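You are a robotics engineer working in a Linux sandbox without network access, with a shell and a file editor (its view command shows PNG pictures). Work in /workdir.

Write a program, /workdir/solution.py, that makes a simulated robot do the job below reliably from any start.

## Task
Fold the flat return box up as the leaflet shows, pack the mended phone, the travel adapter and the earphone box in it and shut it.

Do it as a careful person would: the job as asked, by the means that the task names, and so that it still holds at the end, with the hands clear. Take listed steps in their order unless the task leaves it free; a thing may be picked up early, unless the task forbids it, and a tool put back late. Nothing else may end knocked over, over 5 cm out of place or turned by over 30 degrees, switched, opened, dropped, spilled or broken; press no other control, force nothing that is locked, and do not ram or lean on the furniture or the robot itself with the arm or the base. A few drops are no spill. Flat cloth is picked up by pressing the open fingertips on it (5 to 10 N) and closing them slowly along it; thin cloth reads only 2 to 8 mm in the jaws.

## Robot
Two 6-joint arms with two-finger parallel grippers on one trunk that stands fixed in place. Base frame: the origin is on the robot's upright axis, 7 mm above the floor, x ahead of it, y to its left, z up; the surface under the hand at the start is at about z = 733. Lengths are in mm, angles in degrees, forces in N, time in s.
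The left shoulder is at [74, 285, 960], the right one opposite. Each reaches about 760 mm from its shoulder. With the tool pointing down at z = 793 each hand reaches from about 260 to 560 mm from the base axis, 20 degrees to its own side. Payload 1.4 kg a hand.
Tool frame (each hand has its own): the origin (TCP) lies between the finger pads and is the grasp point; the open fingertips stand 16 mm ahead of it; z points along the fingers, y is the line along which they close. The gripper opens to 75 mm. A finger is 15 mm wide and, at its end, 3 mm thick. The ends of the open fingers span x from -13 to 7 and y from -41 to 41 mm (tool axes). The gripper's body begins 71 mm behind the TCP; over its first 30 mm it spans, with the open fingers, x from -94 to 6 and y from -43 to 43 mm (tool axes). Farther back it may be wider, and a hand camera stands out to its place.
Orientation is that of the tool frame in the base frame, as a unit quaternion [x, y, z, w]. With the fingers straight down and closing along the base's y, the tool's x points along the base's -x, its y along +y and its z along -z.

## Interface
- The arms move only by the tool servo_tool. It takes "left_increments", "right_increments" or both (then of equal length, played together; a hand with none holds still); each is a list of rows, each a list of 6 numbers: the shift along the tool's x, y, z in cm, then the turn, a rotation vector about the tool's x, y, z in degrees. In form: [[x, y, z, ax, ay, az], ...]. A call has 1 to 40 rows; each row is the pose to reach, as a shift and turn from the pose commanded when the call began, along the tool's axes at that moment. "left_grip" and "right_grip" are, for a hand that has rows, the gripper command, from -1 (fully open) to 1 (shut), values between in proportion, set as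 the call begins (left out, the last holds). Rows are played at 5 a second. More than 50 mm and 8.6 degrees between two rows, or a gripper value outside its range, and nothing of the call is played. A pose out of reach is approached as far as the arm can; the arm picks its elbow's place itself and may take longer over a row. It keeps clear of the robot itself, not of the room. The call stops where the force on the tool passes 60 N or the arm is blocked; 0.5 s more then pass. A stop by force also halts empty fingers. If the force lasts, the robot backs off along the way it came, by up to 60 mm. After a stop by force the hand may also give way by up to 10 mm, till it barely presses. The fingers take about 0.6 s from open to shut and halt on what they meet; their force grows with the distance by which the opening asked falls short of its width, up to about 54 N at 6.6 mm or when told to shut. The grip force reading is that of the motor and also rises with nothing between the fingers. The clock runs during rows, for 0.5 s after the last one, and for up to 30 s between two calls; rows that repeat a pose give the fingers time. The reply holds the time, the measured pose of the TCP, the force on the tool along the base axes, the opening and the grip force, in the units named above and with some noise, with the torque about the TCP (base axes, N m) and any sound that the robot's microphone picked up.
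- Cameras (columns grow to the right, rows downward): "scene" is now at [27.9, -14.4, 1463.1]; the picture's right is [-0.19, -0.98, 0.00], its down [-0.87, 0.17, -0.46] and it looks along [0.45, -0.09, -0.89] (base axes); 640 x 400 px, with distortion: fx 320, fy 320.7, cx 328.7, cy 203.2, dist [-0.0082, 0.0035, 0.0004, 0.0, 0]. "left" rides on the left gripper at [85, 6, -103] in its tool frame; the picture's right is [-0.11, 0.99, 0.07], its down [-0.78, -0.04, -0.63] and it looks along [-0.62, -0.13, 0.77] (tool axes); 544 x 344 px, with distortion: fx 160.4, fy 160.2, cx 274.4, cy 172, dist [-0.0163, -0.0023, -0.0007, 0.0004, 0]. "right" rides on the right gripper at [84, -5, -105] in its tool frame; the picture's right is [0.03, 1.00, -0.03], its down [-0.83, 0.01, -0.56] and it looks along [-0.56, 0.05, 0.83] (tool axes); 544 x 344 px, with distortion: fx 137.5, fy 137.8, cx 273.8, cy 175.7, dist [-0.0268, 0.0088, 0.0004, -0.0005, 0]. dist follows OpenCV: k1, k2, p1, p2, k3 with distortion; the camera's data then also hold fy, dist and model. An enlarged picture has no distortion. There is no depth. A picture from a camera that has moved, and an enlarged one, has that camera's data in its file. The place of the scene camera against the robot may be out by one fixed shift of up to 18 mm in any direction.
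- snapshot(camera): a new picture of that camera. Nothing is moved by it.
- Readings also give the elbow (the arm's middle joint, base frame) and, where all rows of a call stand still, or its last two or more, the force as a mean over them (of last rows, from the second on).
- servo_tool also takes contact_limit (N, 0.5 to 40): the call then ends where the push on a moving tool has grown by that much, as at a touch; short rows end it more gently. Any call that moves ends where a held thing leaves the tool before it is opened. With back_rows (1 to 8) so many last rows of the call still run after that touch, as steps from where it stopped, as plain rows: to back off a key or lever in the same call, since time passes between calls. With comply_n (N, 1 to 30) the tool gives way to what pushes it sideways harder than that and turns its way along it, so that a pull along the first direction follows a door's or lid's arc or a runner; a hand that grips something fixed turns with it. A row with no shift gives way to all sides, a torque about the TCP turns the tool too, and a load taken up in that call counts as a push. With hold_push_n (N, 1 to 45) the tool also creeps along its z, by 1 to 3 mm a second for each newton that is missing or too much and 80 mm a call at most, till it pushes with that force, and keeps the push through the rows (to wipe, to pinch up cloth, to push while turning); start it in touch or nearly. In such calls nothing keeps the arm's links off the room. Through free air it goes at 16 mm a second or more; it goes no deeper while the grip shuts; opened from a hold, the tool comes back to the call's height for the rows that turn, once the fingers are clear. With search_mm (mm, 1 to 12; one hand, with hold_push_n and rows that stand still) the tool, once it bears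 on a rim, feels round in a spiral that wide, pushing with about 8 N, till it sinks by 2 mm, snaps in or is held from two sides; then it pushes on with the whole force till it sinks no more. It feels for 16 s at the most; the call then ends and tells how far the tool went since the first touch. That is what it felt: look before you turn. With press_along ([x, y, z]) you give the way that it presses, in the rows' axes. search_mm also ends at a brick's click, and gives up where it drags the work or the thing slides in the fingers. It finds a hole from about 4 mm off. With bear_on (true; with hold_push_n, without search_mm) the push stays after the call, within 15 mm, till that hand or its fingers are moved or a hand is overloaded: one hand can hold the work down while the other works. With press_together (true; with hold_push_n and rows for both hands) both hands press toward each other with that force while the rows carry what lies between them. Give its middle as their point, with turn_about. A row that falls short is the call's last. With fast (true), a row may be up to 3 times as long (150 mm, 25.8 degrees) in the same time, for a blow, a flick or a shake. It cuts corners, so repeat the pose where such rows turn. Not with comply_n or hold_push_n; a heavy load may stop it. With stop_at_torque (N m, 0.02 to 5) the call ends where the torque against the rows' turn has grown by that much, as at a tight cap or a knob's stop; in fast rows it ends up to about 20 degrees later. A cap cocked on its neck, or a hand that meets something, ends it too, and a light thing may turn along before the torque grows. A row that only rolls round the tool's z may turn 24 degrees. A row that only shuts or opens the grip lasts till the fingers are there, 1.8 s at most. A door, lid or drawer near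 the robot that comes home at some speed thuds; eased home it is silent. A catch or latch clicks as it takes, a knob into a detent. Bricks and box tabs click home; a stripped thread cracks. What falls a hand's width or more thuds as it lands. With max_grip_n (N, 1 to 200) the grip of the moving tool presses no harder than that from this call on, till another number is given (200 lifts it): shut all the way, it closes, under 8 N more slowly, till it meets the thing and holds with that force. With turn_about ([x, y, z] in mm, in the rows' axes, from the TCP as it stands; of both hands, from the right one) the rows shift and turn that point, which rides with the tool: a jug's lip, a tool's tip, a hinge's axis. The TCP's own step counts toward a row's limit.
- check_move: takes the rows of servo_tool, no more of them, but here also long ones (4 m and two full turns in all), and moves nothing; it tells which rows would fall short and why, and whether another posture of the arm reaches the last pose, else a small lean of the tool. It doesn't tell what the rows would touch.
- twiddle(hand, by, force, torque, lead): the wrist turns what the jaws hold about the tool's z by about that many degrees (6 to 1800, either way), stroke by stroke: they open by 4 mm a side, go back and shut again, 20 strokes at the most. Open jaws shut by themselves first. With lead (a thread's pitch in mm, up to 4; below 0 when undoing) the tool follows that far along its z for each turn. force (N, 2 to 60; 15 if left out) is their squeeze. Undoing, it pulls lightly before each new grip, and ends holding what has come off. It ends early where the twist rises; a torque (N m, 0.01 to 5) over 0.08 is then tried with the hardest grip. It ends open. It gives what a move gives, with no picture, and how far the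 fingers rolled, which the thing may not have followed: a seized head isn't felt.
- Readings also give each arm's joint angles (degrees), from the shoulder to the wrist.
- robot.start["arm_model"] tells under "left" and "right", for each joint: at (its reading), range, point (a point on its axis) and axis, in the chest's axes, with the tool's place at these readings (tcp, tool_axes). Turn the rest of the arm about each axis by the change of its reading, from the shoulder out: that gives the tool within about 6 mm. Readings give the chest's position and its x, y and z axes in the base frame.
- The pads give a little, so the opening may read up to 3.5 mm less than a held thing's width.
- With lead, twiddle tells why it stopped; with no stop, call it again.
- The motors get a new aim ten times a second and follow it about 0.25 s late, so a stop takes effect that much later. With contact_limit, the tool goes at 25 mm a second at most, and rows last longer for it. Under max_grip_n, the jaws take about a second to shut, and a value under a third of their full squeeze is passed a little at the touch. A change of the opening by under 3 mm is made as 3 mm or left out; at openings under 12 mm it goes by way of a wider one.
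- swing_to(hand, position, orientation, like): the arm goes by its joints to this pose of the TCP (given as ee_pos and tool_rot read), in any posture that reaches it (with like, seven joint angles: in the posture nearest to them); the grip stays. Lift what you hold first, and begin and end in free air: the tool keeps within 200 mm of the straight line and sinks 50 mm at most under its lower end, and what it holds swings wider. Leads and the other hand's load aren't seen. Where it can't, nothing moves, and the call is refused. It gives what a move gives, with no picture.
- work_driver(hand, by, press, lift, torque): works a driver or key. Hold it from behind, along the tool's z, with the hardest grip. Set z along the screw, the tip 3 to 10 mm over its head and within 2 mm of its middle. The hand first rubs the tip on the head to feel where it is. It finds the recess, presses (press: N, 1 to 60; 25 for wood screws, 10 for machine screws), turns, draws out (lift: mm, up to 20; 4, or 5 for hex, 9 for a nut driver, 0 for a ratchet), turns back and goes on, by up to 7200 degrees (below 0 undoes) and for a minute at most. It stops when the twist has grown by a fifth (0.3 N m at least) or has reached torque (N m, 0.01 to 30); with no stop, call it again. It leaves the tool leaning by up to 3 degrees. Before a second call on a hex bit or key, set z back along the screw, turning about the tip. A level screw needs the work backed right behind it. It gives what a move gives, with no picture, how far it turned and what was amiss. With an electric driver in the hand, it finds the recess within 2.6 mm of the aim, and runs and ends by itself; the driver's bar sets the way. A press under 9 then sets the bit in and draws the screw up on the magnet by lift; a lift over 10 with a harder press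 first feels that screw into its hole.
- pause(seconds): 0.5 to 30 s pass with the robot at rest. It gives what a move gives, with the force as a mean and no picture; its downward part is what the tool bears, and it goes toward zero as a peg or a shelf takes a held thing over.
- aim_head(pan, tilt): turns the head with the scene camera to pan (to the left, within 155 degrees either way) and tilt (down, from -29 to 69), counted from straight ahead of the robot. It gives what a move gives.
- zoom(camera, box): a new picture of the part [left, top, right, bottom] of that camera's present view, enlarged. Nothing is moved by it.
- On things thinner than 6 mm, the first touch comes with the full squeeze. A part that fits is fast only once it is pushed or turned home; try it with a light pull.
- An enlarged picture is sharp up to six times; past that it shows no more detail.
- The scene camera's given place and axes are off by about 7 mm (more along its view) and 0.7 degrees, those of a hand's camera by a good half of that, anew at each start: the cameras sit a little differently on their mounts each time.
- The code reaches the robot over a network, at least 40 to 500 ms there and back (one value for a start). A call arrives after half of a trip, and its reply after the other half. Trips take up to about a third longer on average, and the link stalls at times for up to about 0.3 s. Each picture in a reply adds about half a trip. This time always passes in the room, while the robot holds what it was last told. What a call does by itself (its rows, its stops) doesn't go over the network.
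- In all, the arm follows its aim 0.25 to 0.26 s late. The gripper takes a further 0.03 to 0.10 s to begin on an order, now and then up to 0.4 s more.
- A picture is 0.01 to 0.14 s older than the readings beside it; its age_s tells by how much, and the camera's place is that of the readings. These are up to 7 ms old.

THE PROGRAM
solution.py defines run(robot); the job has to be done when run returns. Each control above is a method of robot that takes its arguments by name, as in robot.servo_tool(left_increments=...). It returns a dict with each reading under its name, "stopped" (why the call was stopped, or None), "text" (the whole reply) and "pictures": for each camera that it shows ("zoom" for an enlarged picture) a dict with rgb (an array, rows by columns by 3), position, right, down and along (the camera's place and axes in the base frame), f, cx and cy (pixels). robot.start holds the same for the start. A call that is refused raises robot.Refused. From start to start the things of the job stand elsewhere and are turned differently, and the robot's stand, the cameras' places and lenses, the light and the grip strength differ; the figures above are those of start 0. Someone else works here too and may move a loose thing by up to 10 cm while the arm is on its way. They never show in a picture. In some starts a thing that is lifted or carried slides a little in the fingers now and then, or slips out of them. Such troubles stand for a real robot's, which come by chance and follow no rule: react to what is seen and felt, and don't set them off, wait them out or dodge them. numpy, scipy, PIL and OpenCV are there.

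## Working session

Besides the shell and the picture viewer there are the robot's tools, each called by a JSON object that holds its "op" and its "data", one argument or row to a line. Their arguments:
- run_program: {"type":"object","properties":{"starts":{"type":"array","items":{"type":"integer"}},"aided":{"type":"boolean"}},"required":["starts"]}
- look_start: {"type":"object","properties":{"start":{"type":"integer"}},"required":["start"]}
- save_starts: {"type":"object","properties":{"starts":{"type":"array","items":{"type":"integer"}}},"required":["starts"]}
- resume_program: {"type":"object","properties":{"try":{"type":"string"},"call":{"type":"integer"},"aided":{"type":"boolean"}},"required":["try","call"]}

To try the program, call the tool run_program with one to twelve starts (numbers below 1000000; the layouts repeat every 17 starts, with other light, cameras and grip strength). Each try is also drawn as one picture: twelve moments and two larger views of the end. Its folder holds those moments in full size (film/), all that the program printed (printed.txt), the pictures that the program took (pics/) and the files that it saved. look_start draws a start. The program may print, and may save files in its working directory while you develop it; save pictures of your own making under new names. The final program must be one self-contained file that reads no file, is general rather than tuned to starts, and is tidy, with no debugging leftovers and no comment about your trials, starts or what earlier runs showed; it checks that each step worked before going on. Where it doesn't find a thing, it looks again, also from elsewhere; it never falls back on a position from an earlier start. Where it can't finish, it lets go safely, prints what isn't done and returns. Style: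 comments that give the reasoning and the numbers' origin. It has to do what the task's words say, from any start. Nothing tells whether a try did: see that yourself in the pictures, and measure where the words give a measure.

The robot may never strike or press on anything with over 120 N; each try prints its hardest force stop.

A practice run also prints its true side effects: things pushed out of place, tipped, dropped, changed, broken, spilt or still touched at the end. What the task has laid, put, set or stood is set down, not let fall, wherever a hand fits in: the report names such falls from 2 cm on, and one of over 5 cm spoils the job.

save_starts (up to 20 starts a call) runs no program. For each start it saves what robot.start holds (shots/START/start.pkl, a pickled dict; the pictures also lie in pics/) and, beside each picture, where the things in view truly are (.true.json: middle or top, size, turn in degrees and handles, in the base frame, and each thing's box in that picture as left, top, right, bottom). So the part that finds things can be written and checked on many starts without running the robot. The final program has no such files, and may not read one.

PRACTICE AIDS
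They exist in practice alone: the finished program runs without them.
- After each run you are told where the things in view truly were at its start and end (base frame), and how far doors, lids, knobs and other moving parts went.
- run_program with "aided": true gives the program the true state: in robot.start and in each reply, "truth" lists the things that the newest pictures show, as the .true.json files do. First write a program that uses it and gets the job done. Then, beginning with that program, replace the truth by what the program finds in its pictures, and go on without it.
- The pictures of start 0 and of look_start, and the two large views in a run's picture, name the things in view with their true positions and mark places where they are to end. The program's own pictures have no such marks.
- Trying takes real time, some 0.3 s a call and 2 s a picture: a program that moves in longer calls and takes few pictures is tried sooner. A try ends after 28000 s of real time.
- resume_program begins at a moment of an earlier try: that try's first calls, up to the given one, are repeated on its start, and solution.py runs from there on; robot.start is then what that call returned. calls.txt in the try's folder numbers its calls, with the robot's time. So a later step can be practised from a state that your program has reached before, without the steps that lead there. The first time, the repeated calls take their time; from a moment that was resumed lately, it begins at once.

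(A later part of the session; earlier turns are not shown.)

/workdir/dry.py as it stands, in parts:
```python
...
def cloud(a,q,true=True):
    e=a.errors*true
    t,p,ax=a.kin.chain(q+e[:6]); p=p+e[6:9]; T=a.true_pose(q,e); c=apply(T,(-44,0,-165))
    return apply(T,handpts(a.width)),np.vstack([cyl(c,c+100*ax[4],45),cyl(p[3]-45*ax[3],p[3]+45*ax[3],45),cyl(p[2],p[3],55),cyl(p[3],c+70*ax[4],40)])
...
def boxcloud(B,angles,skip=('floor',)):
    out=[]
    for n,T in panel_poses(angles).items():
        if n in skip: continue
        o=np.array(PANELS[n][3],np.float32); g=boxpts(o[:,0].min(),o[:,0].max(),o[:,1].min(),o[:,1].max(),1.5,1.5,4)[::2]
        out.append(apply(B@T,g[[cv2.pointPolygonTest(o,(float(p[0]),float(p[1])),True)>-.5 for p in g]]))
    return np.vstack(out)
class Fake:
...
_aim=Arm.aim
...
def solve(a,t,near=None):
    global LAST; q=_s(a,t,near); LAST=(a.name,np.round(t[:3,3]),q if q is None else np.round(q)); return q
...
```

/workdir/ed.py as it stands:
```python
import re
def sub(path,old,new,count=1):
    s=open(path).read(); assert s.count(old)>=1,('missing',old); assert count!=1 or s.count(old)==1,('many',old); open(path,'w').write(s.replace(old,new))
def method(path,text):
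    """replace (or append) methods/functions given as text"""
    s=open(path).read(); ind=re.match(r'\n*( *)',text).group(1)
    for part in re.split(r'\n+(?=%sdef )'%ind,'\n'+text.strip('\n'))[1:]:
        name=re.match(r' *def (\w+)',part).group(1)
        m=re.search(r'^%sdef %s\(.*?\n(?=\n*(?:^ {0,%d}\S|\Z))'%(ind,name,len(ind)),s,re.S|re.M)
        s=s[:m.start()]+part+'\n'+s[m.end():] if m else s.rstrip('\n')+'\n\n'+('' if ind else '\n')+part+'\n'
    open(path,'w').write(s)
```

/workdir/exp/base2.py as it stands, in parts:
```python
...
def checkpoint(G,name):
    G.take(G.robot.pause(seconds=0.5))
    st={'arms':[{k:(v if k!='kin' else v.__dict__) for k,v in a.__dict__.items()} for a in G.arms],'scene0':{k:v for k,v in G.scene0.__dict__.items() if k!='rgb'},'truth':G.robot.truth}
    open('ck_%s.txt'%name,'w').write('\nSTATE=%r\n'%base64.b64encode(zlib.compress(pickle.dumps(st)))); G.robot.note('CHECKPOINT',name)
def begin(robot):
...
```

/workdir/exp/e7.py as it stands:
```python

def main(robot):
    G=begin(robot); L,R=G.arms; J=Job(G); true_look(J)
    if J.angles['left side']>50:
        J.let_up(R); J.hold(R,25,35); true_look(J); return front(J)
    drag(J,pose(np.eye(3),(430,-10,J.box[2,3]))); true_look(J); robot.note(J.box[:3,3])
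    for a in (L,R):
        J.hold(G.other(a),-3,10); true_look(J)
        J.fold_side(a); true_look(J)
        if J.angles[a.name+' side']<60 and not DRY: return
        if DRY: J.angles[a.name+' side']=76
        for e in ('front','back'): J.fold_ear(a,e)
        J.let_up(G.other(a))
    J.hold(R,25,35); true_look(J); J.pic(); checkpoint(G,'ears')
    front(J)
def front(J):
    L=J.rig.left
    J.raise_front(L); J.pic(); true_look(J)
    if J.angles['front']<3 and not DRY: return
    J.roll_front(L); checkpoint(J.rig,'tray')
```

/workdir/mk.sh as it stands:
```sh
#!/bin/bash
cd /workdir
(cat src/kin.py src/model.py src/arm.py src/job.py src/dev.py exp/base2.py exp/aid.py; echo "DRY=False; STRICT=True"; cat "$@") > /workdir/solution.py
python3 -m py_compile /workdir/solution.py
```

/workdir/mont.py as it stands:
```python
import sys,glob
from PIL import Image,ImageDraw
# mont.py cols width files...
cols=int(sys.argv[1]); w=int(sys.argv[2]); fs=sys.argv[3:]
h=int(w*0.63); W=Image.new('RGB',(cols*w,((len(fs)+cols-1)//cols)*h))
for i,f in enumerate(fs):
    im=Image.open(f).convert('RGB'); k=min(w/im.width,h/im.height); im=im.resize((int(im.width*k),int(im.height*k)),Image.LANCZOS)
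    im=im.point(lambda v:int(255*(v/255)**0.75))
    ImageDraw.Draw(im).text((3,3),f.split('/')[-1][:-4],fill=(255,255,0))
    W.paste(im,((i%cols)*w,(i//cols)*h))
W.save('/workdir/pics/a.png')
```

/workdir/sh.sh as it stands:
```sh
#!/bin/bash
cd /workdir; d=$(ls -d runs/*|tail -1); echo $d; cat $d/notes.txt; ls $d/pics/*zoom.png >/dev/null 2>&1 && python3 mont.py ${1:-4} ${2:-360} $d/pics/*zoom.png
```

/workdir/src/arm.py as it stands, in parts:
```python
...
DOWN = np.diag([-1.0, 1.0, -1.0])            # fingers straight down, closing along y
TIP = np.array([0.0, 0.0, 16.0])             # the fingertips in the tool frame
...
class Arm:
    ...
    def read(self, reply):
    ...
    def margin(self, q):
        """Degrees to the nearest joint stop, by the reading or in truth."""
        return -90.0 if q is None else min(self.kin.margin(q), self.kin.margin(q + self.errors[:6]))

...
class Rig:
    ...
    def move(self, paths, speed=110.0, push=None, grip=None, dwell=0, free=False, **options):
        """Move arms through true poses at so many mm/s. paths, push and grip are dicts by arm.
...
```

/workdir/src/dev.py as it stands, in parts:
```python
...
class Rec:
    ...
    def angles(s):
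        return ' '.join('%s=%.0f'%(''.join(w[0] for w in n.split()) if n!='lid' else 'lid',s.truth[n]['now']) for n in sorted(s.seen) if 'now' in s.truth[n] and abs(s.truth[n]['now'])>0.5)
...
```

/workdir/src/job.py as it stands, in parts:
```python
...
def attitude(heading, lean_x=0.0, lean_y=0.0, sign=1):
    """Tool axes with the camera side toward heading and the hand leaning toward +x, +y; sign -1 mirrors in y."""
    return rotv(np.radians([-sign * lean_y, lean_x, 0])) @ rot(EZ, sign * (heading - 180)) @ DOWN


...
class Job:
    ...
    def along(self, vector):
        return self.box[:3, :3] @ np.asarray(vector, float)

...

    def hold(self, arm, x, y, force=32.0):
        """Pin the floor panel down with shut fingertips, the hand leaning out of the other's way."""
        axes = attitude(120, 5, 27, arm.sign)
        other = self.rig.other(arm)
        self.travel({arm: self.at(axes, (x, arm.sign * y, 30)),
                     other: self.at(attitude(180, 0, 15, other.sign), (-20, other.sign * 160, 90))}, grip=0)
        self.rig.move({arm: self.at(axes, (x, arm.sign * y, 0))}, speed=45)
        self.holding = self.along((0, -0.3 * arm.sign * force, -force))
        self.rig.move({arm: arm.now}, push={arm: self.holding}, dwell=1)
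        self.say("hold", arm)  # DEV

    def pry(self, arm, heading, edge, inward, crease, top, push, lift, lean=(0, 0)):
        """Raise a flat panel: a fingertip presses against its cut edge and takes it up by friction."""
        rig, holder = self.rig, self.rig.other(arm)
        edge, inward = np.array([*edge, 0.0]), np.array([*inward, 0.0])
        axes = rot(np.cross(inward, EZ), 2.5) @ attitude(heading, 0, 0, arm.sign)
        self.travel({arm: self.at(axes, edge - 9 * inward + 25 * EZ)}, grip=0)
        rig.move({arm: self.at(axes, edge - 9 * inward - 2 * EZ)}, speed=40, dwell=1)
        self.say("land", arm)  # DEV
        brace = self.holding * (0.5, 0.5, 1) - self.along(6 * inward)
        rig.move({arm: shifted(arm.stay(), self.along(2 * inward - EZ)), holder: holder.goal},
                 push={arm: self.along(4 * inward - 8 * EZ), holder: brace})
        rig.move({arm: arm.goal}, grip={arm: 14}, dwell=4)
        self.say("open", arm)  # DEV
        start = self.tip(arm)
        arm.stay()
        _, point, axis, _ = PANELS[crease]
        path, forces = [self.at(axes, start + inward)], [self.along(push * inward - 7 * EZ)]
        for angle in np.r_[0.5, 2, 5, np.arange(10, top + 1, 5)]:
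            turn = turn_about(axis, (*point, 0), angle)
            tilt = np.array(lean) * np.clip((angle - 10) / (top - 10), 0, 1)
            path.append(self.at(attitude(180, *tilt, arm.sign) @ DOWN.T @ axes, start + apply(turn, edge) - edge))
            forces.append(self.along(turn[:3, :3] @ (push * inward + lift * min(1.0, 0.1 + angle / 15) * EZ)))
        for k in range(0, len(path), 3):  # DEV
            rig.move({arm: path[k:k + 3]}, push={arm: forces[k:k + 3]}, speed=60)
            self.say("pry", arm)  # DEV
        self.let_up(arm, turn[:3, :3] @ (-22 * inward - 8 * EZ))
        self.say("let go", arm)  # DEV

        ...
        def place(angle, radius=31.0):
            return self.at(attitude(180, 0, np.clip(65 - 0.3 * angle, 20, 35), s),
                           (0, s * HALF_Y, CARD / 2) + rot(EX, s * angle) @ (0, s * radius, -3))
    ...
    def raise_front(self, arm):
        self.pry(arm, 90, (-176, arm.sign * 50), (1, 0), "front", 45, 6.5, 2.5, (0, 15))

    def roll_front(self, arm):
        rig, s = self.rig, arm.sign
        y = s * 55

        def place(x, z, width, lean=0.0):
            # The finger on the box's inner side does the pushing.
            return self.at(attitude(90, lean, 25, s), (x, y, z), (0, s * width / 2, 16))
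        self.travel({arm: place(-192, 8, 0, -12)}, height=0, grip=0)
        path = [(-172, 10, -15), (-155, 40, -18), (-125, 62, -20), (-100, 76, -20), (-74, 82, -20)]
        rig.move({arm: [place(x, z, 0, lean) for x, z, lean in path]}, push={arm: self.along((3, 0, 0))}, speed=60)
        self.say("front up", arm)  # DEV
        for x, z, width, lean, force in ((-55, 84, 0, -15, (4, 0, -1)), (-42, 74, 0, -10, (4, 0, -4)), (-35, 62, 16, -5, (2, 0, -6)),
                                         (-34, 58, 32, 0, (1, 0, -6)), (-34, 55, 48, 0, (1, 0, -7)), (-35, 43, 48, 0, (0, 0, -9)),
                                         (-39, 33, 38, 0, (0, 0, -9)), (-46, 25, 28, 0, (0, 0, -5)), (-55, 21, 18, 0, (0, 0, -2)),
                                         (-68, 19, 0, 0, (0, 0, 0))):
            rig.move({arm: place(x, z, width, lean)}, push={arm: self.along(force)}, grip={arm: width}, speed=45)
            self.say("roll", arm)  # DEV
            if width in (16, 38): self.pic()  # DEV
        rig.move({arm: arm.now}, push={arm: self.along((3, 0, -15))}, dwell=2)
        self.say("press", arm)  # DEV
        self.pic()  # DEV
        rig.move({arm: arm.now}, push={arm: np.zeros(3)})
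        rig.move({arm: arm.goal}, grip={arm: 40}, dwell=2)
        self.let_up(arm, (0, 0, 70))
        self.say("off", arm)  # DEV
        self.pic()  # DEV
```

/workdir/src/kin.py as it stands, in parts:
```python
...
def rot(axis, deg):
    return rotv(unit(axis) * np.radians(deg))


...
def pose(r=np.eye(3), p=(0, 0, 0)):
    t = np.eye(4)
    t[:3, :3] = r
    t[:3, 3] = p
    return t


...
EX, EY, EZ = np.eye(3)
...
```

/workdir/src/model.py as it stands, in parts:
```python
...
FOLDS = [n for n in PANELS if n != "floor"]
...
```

{"op": "resume_program", "data": {
  "try": "019_start4",
  "call": 89,
  "aided": true
}}

```text
start 4: the program ran to its end; ended at 325 s after 35 calls; force stops 0; side effects: pb box is still touched; picture: runs/023_start4/film.png
truly, at the start (base frame, mm): flat return box middle [418.0, -38.0, 739.0], turned -88.0 degrees; mended phone middle [517.0, 209.0, 746.0], turned -16.0 degrees; flat return box inside top [419.0, -38.0, 741.0], turned -88.0 degrees; travel adapter middle [469.0, -274.0, 749.0], turned 77.0 degrees; earphone box middle [380.0, -263.0, 748.0], turned -22.0 degrees; flat return box left front ear middle [316.0, 74.0, 739.0], turned to -0.0 degrees (shut 90.0, open 0.0); flat return box inner wall middle [266.0, -43.0, 739.0], turned to -0.0 degrees (shut 90.0, open 0.0); flat return box right front ear middle [324.0, -157.0, 739.0], turned to -0.0 degrees (shut 90.0, open 0.0); flat return box wall top middle [294.0, -42.0, 739.0], turned to -0.0 degrees (shut 90.0, open 0.0); flat return box front wall middle [322.0, -41.0, 739.0], turned to -0.0 degrees (shut 90.0, open 0.0); flat return box right side middle [422.0, -154.0, 739.0], turned to 0.0 degrees (shut 90.0, open 0.0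); flat return box left side middle [414.0, 78.0, 739.0], turned to 0.0 degrees (shut 90.0, open 0.0); flat return box right back ear middle [518.0, -151.0, 739.0], turned to 0.0 degrees (shut 90.0, open 0.0); blue charging lead middle [332.0, 285.0, 740.0]; narrow blue plug middle [436.0, 229.0, 742.0], turned -76.0 degrees; flat return box left back ear middle [509.0, 81.0, 739.0], turned to 0.0 degrees (shut 90.0, open 0.0)
truly, at the end (base frame, mm): flat return box middle [436.0, -14.0, 739.0], turned -90.0 degrees; mended phone middle [517.0, 209.0, 746.0], turned -16.0 degrees; flat return box inside top [438.0, -14.0, 741.0], turned -90.0 degrees; travel adapter middle [469.0, -274.0, 749.0], turned 77.0 degrees; earphone box middle [380.0, -263.0, 748.0], turned -22.0 degrees; flat return box right side middle [437.0, -109.0, 764.0], turned to 80.8 degrees (shut 90.0, open 0.0); flat return box right back ear middle [508.0, -82.0, 768.0], turned to 82.3 degrees (shut 90.0, open 0.0); flat return box back wall middle [533.0, -14.0, 739.0], turned to 0.0 degrees (shut 90.0, open 0.0); flat return box right front ear middle [364.0, -81.0, 768.0], turned to 81.2 degrees (shut 90.0, open 0.0); flat return box inner wall middle [342.0, -14.0, 805.0], turned to 17.6 degrees (shut 90.0, open 0.0); flat return box left front ear middle [364.0, 53.0, 768.0], turned to 83.1 degrees (shut 90.0, open 0.0); flat return box front wall middle [348.0, -14.0, 758.0], turned to 48.8 degrees (shut 90.0, open 0.0); flat return box left back ear middle [507.0, 55.0, 768.0], turned to 83.4 degrees (shut 90.0, open 0.0); flat return box wall top middle [333.0, -14.0, 780.0], turned to 45.4 degrees (shut 90.0, open 0.0); flat return box left side middle [436.0, 81.0, 764.0], turned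 to 80.7 degrees (shut 90.0, open 0.0); flat return box lid middle [624.0, -14.0, 739.0], turned to -0.0 degrees (shut 90.0, open 0.0)
truly, parts that move: flat return box left front ear turns from 90 (shut) to 0 (open) degrees: -0 at the start, -0 to 98.3 on the way, 83.1 at the end; flat return box inner wall turns from 90 (shut) to 0 (open) degrees: -0 at the start, -0.7 to 35.8 on the way, 17.6 at the end; flat return box right front ear turns from 90 (shut) to 0 (open) degrees: -0 at the start, -0 to 98.3 on the way, 81.2 at the end; flat return box wall top turns from 90 (shut) to 0 (open) degrees: -0 at the start, -0 to 79.4 on the way, 45.4 at the end; flat return box front wall turns from 90 (shut) to 0 (open) degrees: -0 at the start, -0 to 91.8 on the way, 48.8 at the end; flat return box right side turns from 90 (shut) to 0 (open) degrees: 0 at the start, 0 to 90.5 on the way, 80.8 at the end; flat return box left side turns from 90 (shut) to 0 (open) degrees: 0 at the start, 0 to 90.5 on the way, 80.7 at the end; flat return box right back ear turns from 90 (shut) to 0 (open) degrees: 0 at the start, 0 to 82.3 on the way, 82.3 at the end
```

```bash
cd /workdir && ./sh.sh 3 420; true
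```

```text
runs/023_start4
[4] hold r 19,-32,1 F 0,-6,26 w0 lbe=83 lfe=83 ls=80 rbe=82 rfe=81 rs=81  
[6] land l -187,52,0 F -0,-0,7 w0   
[8] open l -182,51,-0 F -4,2,8 w12  BOX 2,0,0,0,0 
[9] pry l -181,51,3 F -6,-0,-1 w13 fw=1 BOX 2,0,0,0,0 
[10] pry l -175,51,31 F -6,-3,-0 w13 fw=9 iw=8 wt=8 BOX 2,0,0,0,0 
[11] pry l -163,51,53 F -5,-2,1 w13 fw=16 iw=14 wt=15 BOX 2,0,0,0,0 
[12] pry l -144,52,76 F -5,-1,3 w13 fw=30 wt=19 BOX 2,0,0,0,0 
[13] let go l -165,53,84 F 1,-0,-0 w14 fw=8 iw=-1 wt=3 BOX 2,0,0,0,0 
[16] front up l -66,61,85 F -3,4,0 w0 fw=68 iw=16 lfe=84 rfe=84 rs=79 wt=43  
[17] roll l -40,58,89 F -3,2,-0 w0 fw=87 iw=12 lfe=91 ls=79 rfe=91 wt=34  
[18] roll l -27,58,78 F -3,2,4 w0 fw=92 iw=22 lfe=98 rfe=98 wt=38  
[19] roll l -30,59,61 F -2,1,5 w16 iw=36 ls=81 rs=81 wt=45  
[21] roll l -31,57,62 F -0,2,6 w32 fw=84 iw=33 lfe=89 ls=82 rfe=88 rs=82 wt=52  
[22] roll l -40,57,61 F 1,1,7 w48 fw=65 iw=34 lfe=84 ls=81 rfe=84 rs=81 wt=64  
[23] roll l -41,58,60 F 1,5,19 w48   
[24] roll l -42,58,52 F 0,6,22 w37 fw=66 iw=36 lfe=88 ls=90 rfe=88 rs=90 wt=79  
[26] roll l -46,57,51 F -1,6,23 w28 iw=35 lfe=89 rfe=89  
[27] roll l -51,57,51 F -1,6,23 w19 lfe=90 rfe=90  
[28] roll l -57,56,51 F -1,4,15 w0 fw=70 lfe=96 rfe=96  
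[29] press l -54,59,51 F -3,0,12 w0 iw=34  
[33] off l -48,56,128 F -0,-0,-0 w40 fw=49 iw=18 lfe=83 ls=81 rfe=81 rs=81 wt=45  
[35] CHECKPOINT tray
```

View /workdir/pics/a.png

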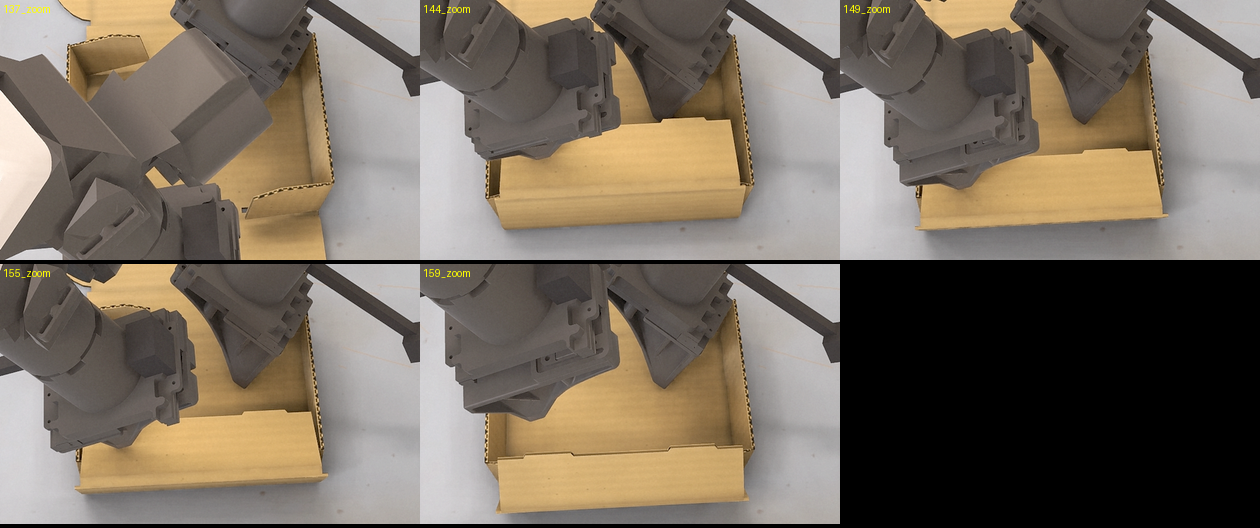

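```bash
cd /workdir && python3 - <<'EOF'
from ed import *
s=open('src/job.py').read()
a=s.index("        for x, z, width, lean, force in"); b=s.index("            rig.move({arm: place(x, z, width, lean)}")
s=s[:a]+"""        for x, z, width, lean, force in ((-85, 82, 26, -20, (2, 0, 0)), (-68, 86, 52, -20, (3, 0, 0)), (-50, 86, 52, -18, (3, 0, -1)),
                                         (-36, 76, 52, -16, (3, 0, -4)), (-29, 62, 52, -14, (3, 0, -6)), (-29, 47, 48, -10, (3, 0, -9)),
                                         (-34, 35, 42, -6, (3, 0, -10)), (-43, 25, 32, -3, (4, 0, -10)), (-54, 20, 21, 0, (4, 0, -8)),
                                         (-68, 18, 0, 0, (4, 0, -8))):
"""+s[b:]
s=s.replace(", (-100, 76, -20), (-74, 82, -20)]",", (-100, 76, -20)]").replace("width in (16, 38)","width in (48, 32)")
open('src/job.py','w').write(s)
sub('exp/e7.py',"    J.roll_front(L); ","    checkpoint(J.rig,'front'); J.roll_front(L); ")
sub('exp/e7.py',"    if J.angles['left side']>50:","    if J.angles['front']>3: J.roll_front(L); return checkpoint(G,'tray')\n    if J.angles['left side']>50:")
EOF
./mk.sh exp/e7.py runs/019_start4/ck_ears.txt && python3 dry.py | tail -n +6
```

```text
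dry ok
```

{"op": "resume_program", "data": {
  "try": "019_start4",
  "call": 89,
  "aided": true
}}

```text
start 4: the program ran to its end; ended at 296 s after 14 calls; force stops 0; side effects: pb box is still touched; picture: runs/024_start4/film.png
truly, at the start (base frame, mm): flat return box middle [418.0, -38.0, 739.0], turned -88.0 degrees; mended phone middle [517.0, 209.0, 746.0], turned -16.0 degrees; flat return box inside top [419.0, -38.0, 741.0], turned -88.0 degrees; travel adapter middle [469.0, -274.0, 749.0], turned 77.0 degrees; earphone box middle [380.0, -263.0, 748.0], turned -22.0 degrees; flat return box left front ear middle [316.0, 74.0, 739.0], turned to -0.0 degrees (shut 90.0, open 0.0); flat return box inner wall middle [266.0, -43.0, 739.0], turned to -0.0 degrees (shut 90.0, open 0.0); flat return box right front ear middle [324.0, -157.0, 739.0], turned to -0.0 degrees (shut 90.0, open 0.0); flat return box wall top middle [294.0, -42.0, 739.0], turned to -0.0 degrees (shut 90.0, open 0.0); flat return box front wall middle [322.0, -41.0, 739.0], turned to -0.0 degrees (shut 90.0, open 0.0); flat return box right side middle [422.0, -154.0, 739.0], turned to 0.0 degrees (shut 90.0, open 0.0); flat return box left side middle [414.0, 78.0, 739.0], turned to 0.0 degrees (shut 90.0, open 0.0); flat return box right back ear middle [518.0, -151.0, 739.0], turned to 0.0 degrees (shut 90.0, open 0.0); blue charging lead middle [332.0, 285.0, 740.0]; narrow blue plug middle [436.0, 229.0, 742.0], turned -76.0 degrees; flat return box left back ear middle [509.0, 81.0, 739.0], turned to 0.0 degrees (shut 90.0, open 0.0)
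truly, at the end (base frame, mm): flat return box middle [436.0, -14.0, 739.0], turned -90.0 degrees; mended phone middle [517.0, 209.0, 746.0], turned -16.0 degrees; flat return box inside top [438.0, -14.0, 741.0], turned -90.0 degrees; travel adapter middle [469.0, -274.0, 749.0], turned 77.0 degrees; earphone box middle [380.0, -263.0, 748.0], turned -22.0 degrees; flat return box right side middle [437.0, -109.0, 764.0], turned to 80.8 degrees (shut 90.0, open 0.0); flat return box right back ear middle [509.0, -82.0, 768.0], turned to 82.3 degrees (shut 90.0, open 0.0); flat return box back wall middle [533.0, -14.0, 739.0], turned to 0.0 degrees (shut 90.0, open 0.0); flat return box right front ear middle [364.0, -81.0, 768.0], turned to 81.2 degrees (shut 90.0, open 0.0); flat return box left front ear middle [365.0, 53.0, 768.0], turned to 83.0 degrees (shut 90.0, open 0.0); flat return box inner wall middle [285.0, -14.0, 740.0], turned to -0.5 degrees (shut 90.0, open 0.0); flat return box wall top middle [312.0, -14.0, 740.0], turned to -0.8 degrees (shut 90.0, open 0.0); flat return box front wall middle [340.0, -14.0, 740.0], turned to 1.1 degrees (shut 90.0, open 0.0); flat return box left back ear middle [508.0, 55.0, 768.0], turned to 83.4 degrees (shut 90.0, open 0.0); flat return box left side middle [436.0, 82.0, 764.0], turned to 80.1 degrees (shut 90.0, open 0.0); flat return box lid middle [624.0, -13.0, 739.0], turned to -0.0 degrees (shut 90.0, open 0.0)
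truly, parts that move: flat return box left front ear turns from 90 (shut) to 0 (open) degrees: -0 at the start, -0 to 83.1 on the way, 83 at the end; flat return box inner wall turns from 90 (shut) to 0 (open) degrees: -0 at the start, -0.5 to 7.9 on the way, -0.5 at the end; flat return box right front ear turns from 90 (shut) to 0 (open) degrees: -0 at the start, -0 to 81.2 on the way, 81.2 at the end; flat return box wall top turns from 90 (shut) to 0 (open) degrees: -0 at the start, -0.8 to 8.6 on the way, -0.8 at the end; flat return box front wall turns from 90 (shut) to 0 (open) degrees: -0 at the start, -0 to 8.7 on the way, 1.1 at the end; flat return box right side turns from 90 (shut) to 0 (open) degrees: 0 at the start, 0 to 80.8 on the way, 80.8 at the end; flat return box left side turns from 90 (shut) to 0 (open) degrees: 0 at the start, 0 to 80.1 on the way, 80.1 at the end; flat return box right back ear turns from 90 (shut) to 0 (open) degrees: 0 at the start, 0 to 82.3 on the way, 82.3 at the end
```

```bash
cd /workdir && ./sh.sh 3 420 | tail -n +9; true
```

```text
[13] let go l -132,46,89 F 1,-1,-0 w14  BOX 2,0,0,0,0 
```

```bash
cd /workdir && ./sh.sh 3 420 | sed -n 3,8p; true
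```

```text
[6] land l -187,52,0 F -0,-0,9 w0   
[8] open l -181,52,-0 F -3,2,8 w12  BOX 2,0,0,0,0 
[9] pry l -180,51,2 F -6,0,-1 w13 fw=1 BOX 3,0,0,0,0 
[10] pry l -174,51,31 F -6,-1,1 w13 fw=9 iw=8 wt=9 BOX 3,0,0,0,0 
[11] pry l -132,44,59 F 1,-1,-0 w14 fw=1 iw=0 wt=-1 BOX 3,0,0,0,0 
[12] pry l -112,46,79 F 1,-1,-1 w14  BOX 3,0,0,0,0 
```

```bash
cd /workdir && python3 - <<'EOF'
from ed import *
sub('src/job.py','(-176, arm.sign * 50), (1, 0), "front", 45, 6.5, 2.5, (0, 15))','(-176, arm.sign * 47), (1, 0), "inner", 50, 13.0, 6.0, (0, 15))')
sub('src/job.py','min(1.0, 0.1 + angle / 15)','min(1.0, 0.1 + angle / 22)')
sub('src/job.py','self.along(6 * inward)','self.along(0.6 * push * inward)')
sub('src/job.py',"attitude(120, 5, 27, arm.sign)","attitude(125, 12, 28, arm.sign)")
sub('src/job.py',"force=32.0","force=36.0")
sub('exp/e7.py','J.hold(R,25,35)','J.hold(R,10,30)',0)
EOF
./mk.sh exp/e7.py runs/019_start4/ck_ears.txt && python3 dry.py
```

```text
land margin 30  hands 99 wrists 16 plate 54
open margin 34  hands 99 wrists 15 plate 63
pry margin 51  hands 99 wrists 2 plate 63
pry margin 50  hands 99 wrists 2 plate 63
pry margin 53  hands 99 wrists 6 plate 62
pry margin 56  hands 99 wrists 24 plate 70
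dry ok
```

```bash
cd /workdir && cat > t.py <<'EOF'
from dry import *
import dry,itertools,io,contextlib
G=begin(Fake()); L,R=G.arms
A={n:80 for n in FOLDS if 'side' in n}; A.update({n:87 for n in FOLDS if 'ear' in n})
def cl(a,B,ax,p,F,w,T=TIP):
    q=a.solve(B@pose(ax,np.array(p)-ax@T))
    if a.margin(q)<12: return None
    old=a.q_goal; a.slide*=0; a.q_goal=q; dry._aim(a,q,B[:3,:3]@np.array(F,float)); a.q_goal=old; a.width=w
    return cloud(a,q,1),cloud(a,a.q_aim,0)
for cy,yaw in ((-10,0),(-10,-12),(-50,-12)):
    B=pose(rot(EZ,yaw),(420,cy,737.5))
    P=[cl(L,B,attitude(90,2,0),(-181,47,5),(13,0,0),14),cl(L,B,attitude(90,2,15),(-160,47,40),(13,0,-6),14)]
    P+=[cl(L,B,attitude(90,l,25),(x,55,z),f,w,(0,w/2,16)) for x,z,w,l,f in((-36,76,52,-16,(3,0,-4)),(-29,47,48,-10,(3,0,-9)),(-43,25,32,-3,(4,0,-10)))]
    TR=[[cKDTree(np.vstack([p[m][k] for p in P])) for k in(0,1)] for m in (0,1)]
    X=cKDTree(boxcloud(B,A,('floor','front','back','top','inner','lid'))); res=[]
    for hd,lx,ly,x,y in itertools.product((95,125,150),(0,12,24),(25,35,45),(0,20),(5,20,35)):
        c=cl(R,B,attitude(hd,lx,ly,-1),(x,-y,2),(-7,6,-34),0)
        if c is None: continue
        d=lambda T,P:min(50,T.query(P,distance_upper_bound=50)[0].min())
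        b=d(X,c[0][0])
        if b<3.5: continue
        v=(d(TR[0][0],np.vstack(c[0])),d(TR[0][1],np.vstack(c[0])),d(TR[1][1],np.vstack(c[1])),b)
        res.append((min(v[0],v[1]+15,v[2]),hd,lx,ly,x,y,*v))
    print(cy,yaw)
    for r in sorted(res)[::-1][:4]: print(np.round(r).astype(int).tolist())
EOF
python3 t.py
```

```text
-10 0
[12, 95, 12, 45, 20, 20, 24, 50, 12, 4]
[5, 125, 0, 25, 20, 5, 18, 24, 5, 14]
[5, 95, 12, 45, 0, 20, 8, 50, 5, 8]
[4, 150, 12, 25, 0, 20, 30, 50, 4, 5]
-10 -12
[21, 95, 12, 45, 20, 20, 24, 50, 21, 4]
[12, 125, 12, 35, 20, 5, 42, 50, 12, 4]
[11, 95, 12, 45, 20, 5, 22, 50, 11, 4]
[10, 150, 12, 25, 0, 20, 30, 50, 10, 5]
-50 -12
[24, 95, 12, 45, 20, 20, 24, 50, 24, 4]
[14, 95, 12, 45, 20, 5, 22, 50, 14, 4]
[14, 125, 12, 35, 20, 5, 42, 50, 14, 4]
[11, 150, 12, 25, 0, 20, 30, 50, 11, 5]
```

```bash
cd /workdir && python3 - <<'EOF'
from ed import *
sub('src/job.py','(-176, arm.sign * 47), (1, 0), "inner", 50, 13.0, 6.0, (0, 15))','(-176, arm.sign * 54), (1, 0), "inner", 50, 13.0, 6.0, (10, 22))')
sub('src/job.py','@ attitude(heading, 0, 0, arm.sign)','@ attitude(heading, 0, lean[0], arm.sign)')
sub('src/job.py','tilt = np.array(lean) * np.clip','tilt = (lean[1] - lean[0]) * np.clip')
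sub('src/job.py','attitude(180, *tilt, arm.sign) @ DOWN.T @ axes','rot(EX, -arm.sign * tilt) @ axes')
sub('src/job.py',"attitude(125, 12, 28, arm.sign)","attitude(125, 5, 28, arm.sign)")
sub('exp/e7.py','J.hold(R,10,30)','J.hold(R,18,28)',0)
EOF
./mk.sh exp/e7.py runs/019_start4/ck_ears.txt && python3 dry.py
```

```text
pry margin 54  hands 99 wrists 15 plate 60
pry margin 53  hands 99 wrists 17 plate 58
dry ok
```

{"op": "resume_program", "data": {
  "try": "019_start4",
  "call": 89,
  "aided": true
}}

```text
start 4: the program ran to its end; ended at 298 s after 15 calls; force stops 0; side effects: pb box is still touched; picture: runs/025_start4/film.png
truly, at the start (base frame, mm): flat return box middle [418.0, -38.0, 739.0], turned -88.0 degrees; mended phone middle [517.0, 209.0, 746.0], turned -16.0 degrees; flat return box inside top [419.0, -38.0, 741.0], turned -88.0 degrees; travel adapter middle [469.0, -274.0, 749.0], turned 77.0 degrees; earphone box middle [380.0, -263.0, 748.0], turned -22.0 degrees; flat return box left front ear middle [316.0, 74.0, 739.0], turned to -0.0 degrees (shut 90.0, open 0.0); flat return box inner wall middle [266.0, -43.0, 739.0], turned to -0.0 degrees (shut 90.0, open 0.0); flat return box right front ear middle [324.0, -157.0, 739.0], turned to -0.0 degrees (shut 90.0, open 0.0); flat return box wall top middle [294.0, -42.0, 739.0], turned to -0.0 degrees (shut 90.0, open 0.0); flat return box front wall middle [322.0, -41.0, 739.0], turned to -0.0 degrees (shut 90.0, open 0.0); flat return box right side middle [422.0, -154.0, 739.0], turned to 0.0 degrees (shut 90.0, open 0.0); flat return box left side middle [414.0, 78.0, 739.0], turned to 0.0 degrees (shut 90.0, open 0.0); flat return box right back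 ear middle [518.0, -151.0, 739.0], turned to 0.0 degrees (shut 90.0, open 0.0); blue charging lead middle [332.0, 285.0, 740.0]; narrow blue plug middle [436.0, 229.0, 742.0], turned -76.0 degrees; flat return box left back ear middle [509.0, 81.0, 739.0], turned to 0.0 degrees (shut 90.0, open 0.0)
truly, at the end (base frame, mm): flat return box middle [435.0, -14.0, 739.0], turned -90.0 degrees; mended phone middle [517.0, 209.0, 746.0], turned -16.0 degrees; flat return box inside top [437.0, -14.0, 741.0], turned -90.0 degrees; travel adapter middle [469.0, -274.0, 749.0], turned 77.0 degrees; earphone box middle [380.0, -263.0, 748.0], turned -22.0 degrees; flat return box right side middle [435.0, -109.0, 764.0], turned to 80.8 degrees (shut 90.0, open 0.0); flat return box right back ear middle [507.0, -82.0, 768.0], turned to 82.3 degrees (shut 90.0, open 0.0); flat return box left front ear middle [363.0, 53.0, 768.0], turned to 83.1 degrees (shut 90.0, open 0.0); flat return box back wall middle [531.0, -13.0, 739.0], turned to 0.0 degrees (shut 90.0, open 0.0); flat return box right front ear middle [363.0, -81.0, 768.0], turned to 81.2 degrees (shut 90.0, open 0.0); flat return box inner wall middle [288.0, -14.0, 754.0], turned to 35.9 degrees (shut 90.0, open 0.0); flat return box wall top middle [311.0, -14.0, 739.0], turned to 0.5 degrees (shut 90.0, open 0.0); flat return box front wall middle [339.0, -14.0, 739.0], turned to 0.2 degrees (shut 90.0, open 0.0); flat return box left back ear middle [506.0, 55.0, 768.0], turned to 83.4 degrees (shut 90.0, open 0.0); flat return box left side middle [435.0, 82.0, 764.0], turned to 80.1 degrees (shut 90.0, open 0.0); flat return box lid middle [622.0, -13.0, 739.0], turned to -0.0 degrees (shut 90.0, open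 0.0)
truly, parts that move: flat return box left front ear turns from 90 (shut) to 0 (open) degrees: -0 at the start, -0 to 83.1 on the way, 83.1 at the end; flat return box inner wall turns from 90 (shut) to 0 (open) degrees: -0 at the start, -0 to 35.9 on the way, 35.9 at the end; flat return box right front ear turns from 90 (shut) to 0 (open) degrees: -0 at the start, -0 to 81.2 on the way, 81.2 at the end; flat return box wall top turns from 90 (shut) to 0 (open) degrees: -0 at the start, -0 to 15 on the way, 0.5 at the end; flat return box front wall turns from 90 (shut) to 0 (open) degrees: -0 at the start, -0 to 0.2 on the way, 0.2 at the end; flat return box right side turns from 90 (shut) to 0 (open) degrees: 0 at the start, 0 to 80.8 on the way, 80.8 at the end; flat return box left side turns from 90 (shut) to 0 (open) degrees: 0 at the start, 0 to 80.1 on the way, 80.1 at the end; flat return box right back ear turns from 90 (shut) to 0 (open) degrees: 0 at the start, 0 to 82.3 on the way, 82.3 at the end
```

```bash
cd /workdir && ./sh.sh 3 420 | tail -n +2; true
```

```text
[4] hold r 12,-27,-1 F -0,-7,30 w0 lbe=83 lfe=83 ls=80 rbe=82 rfe=81 rs=81  
[6] land l -187,57,2 F -1,1,11 w0   
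[8] open l -182,57,2 F -5,3,11 w12   
[9] pry l -181,54,4 F -11,-1,0 w13 iw=1 wt=1  
[10] pry l -178,54,18 F -14,-2,2 w13 iw=9 wt=9  
[11] pry l -173,54,30 F -14,0,3 w13 iw=16 wt=15  
[12] pry l -163,56,42 F -12,1,9 w13 iw=34 wt=14  
[13] pry l -89,43,70 F -0,-0,0 w14 iw=36 wt=0  
[14] let go l -107,44,82 F 1,-2,-1 w14   
```

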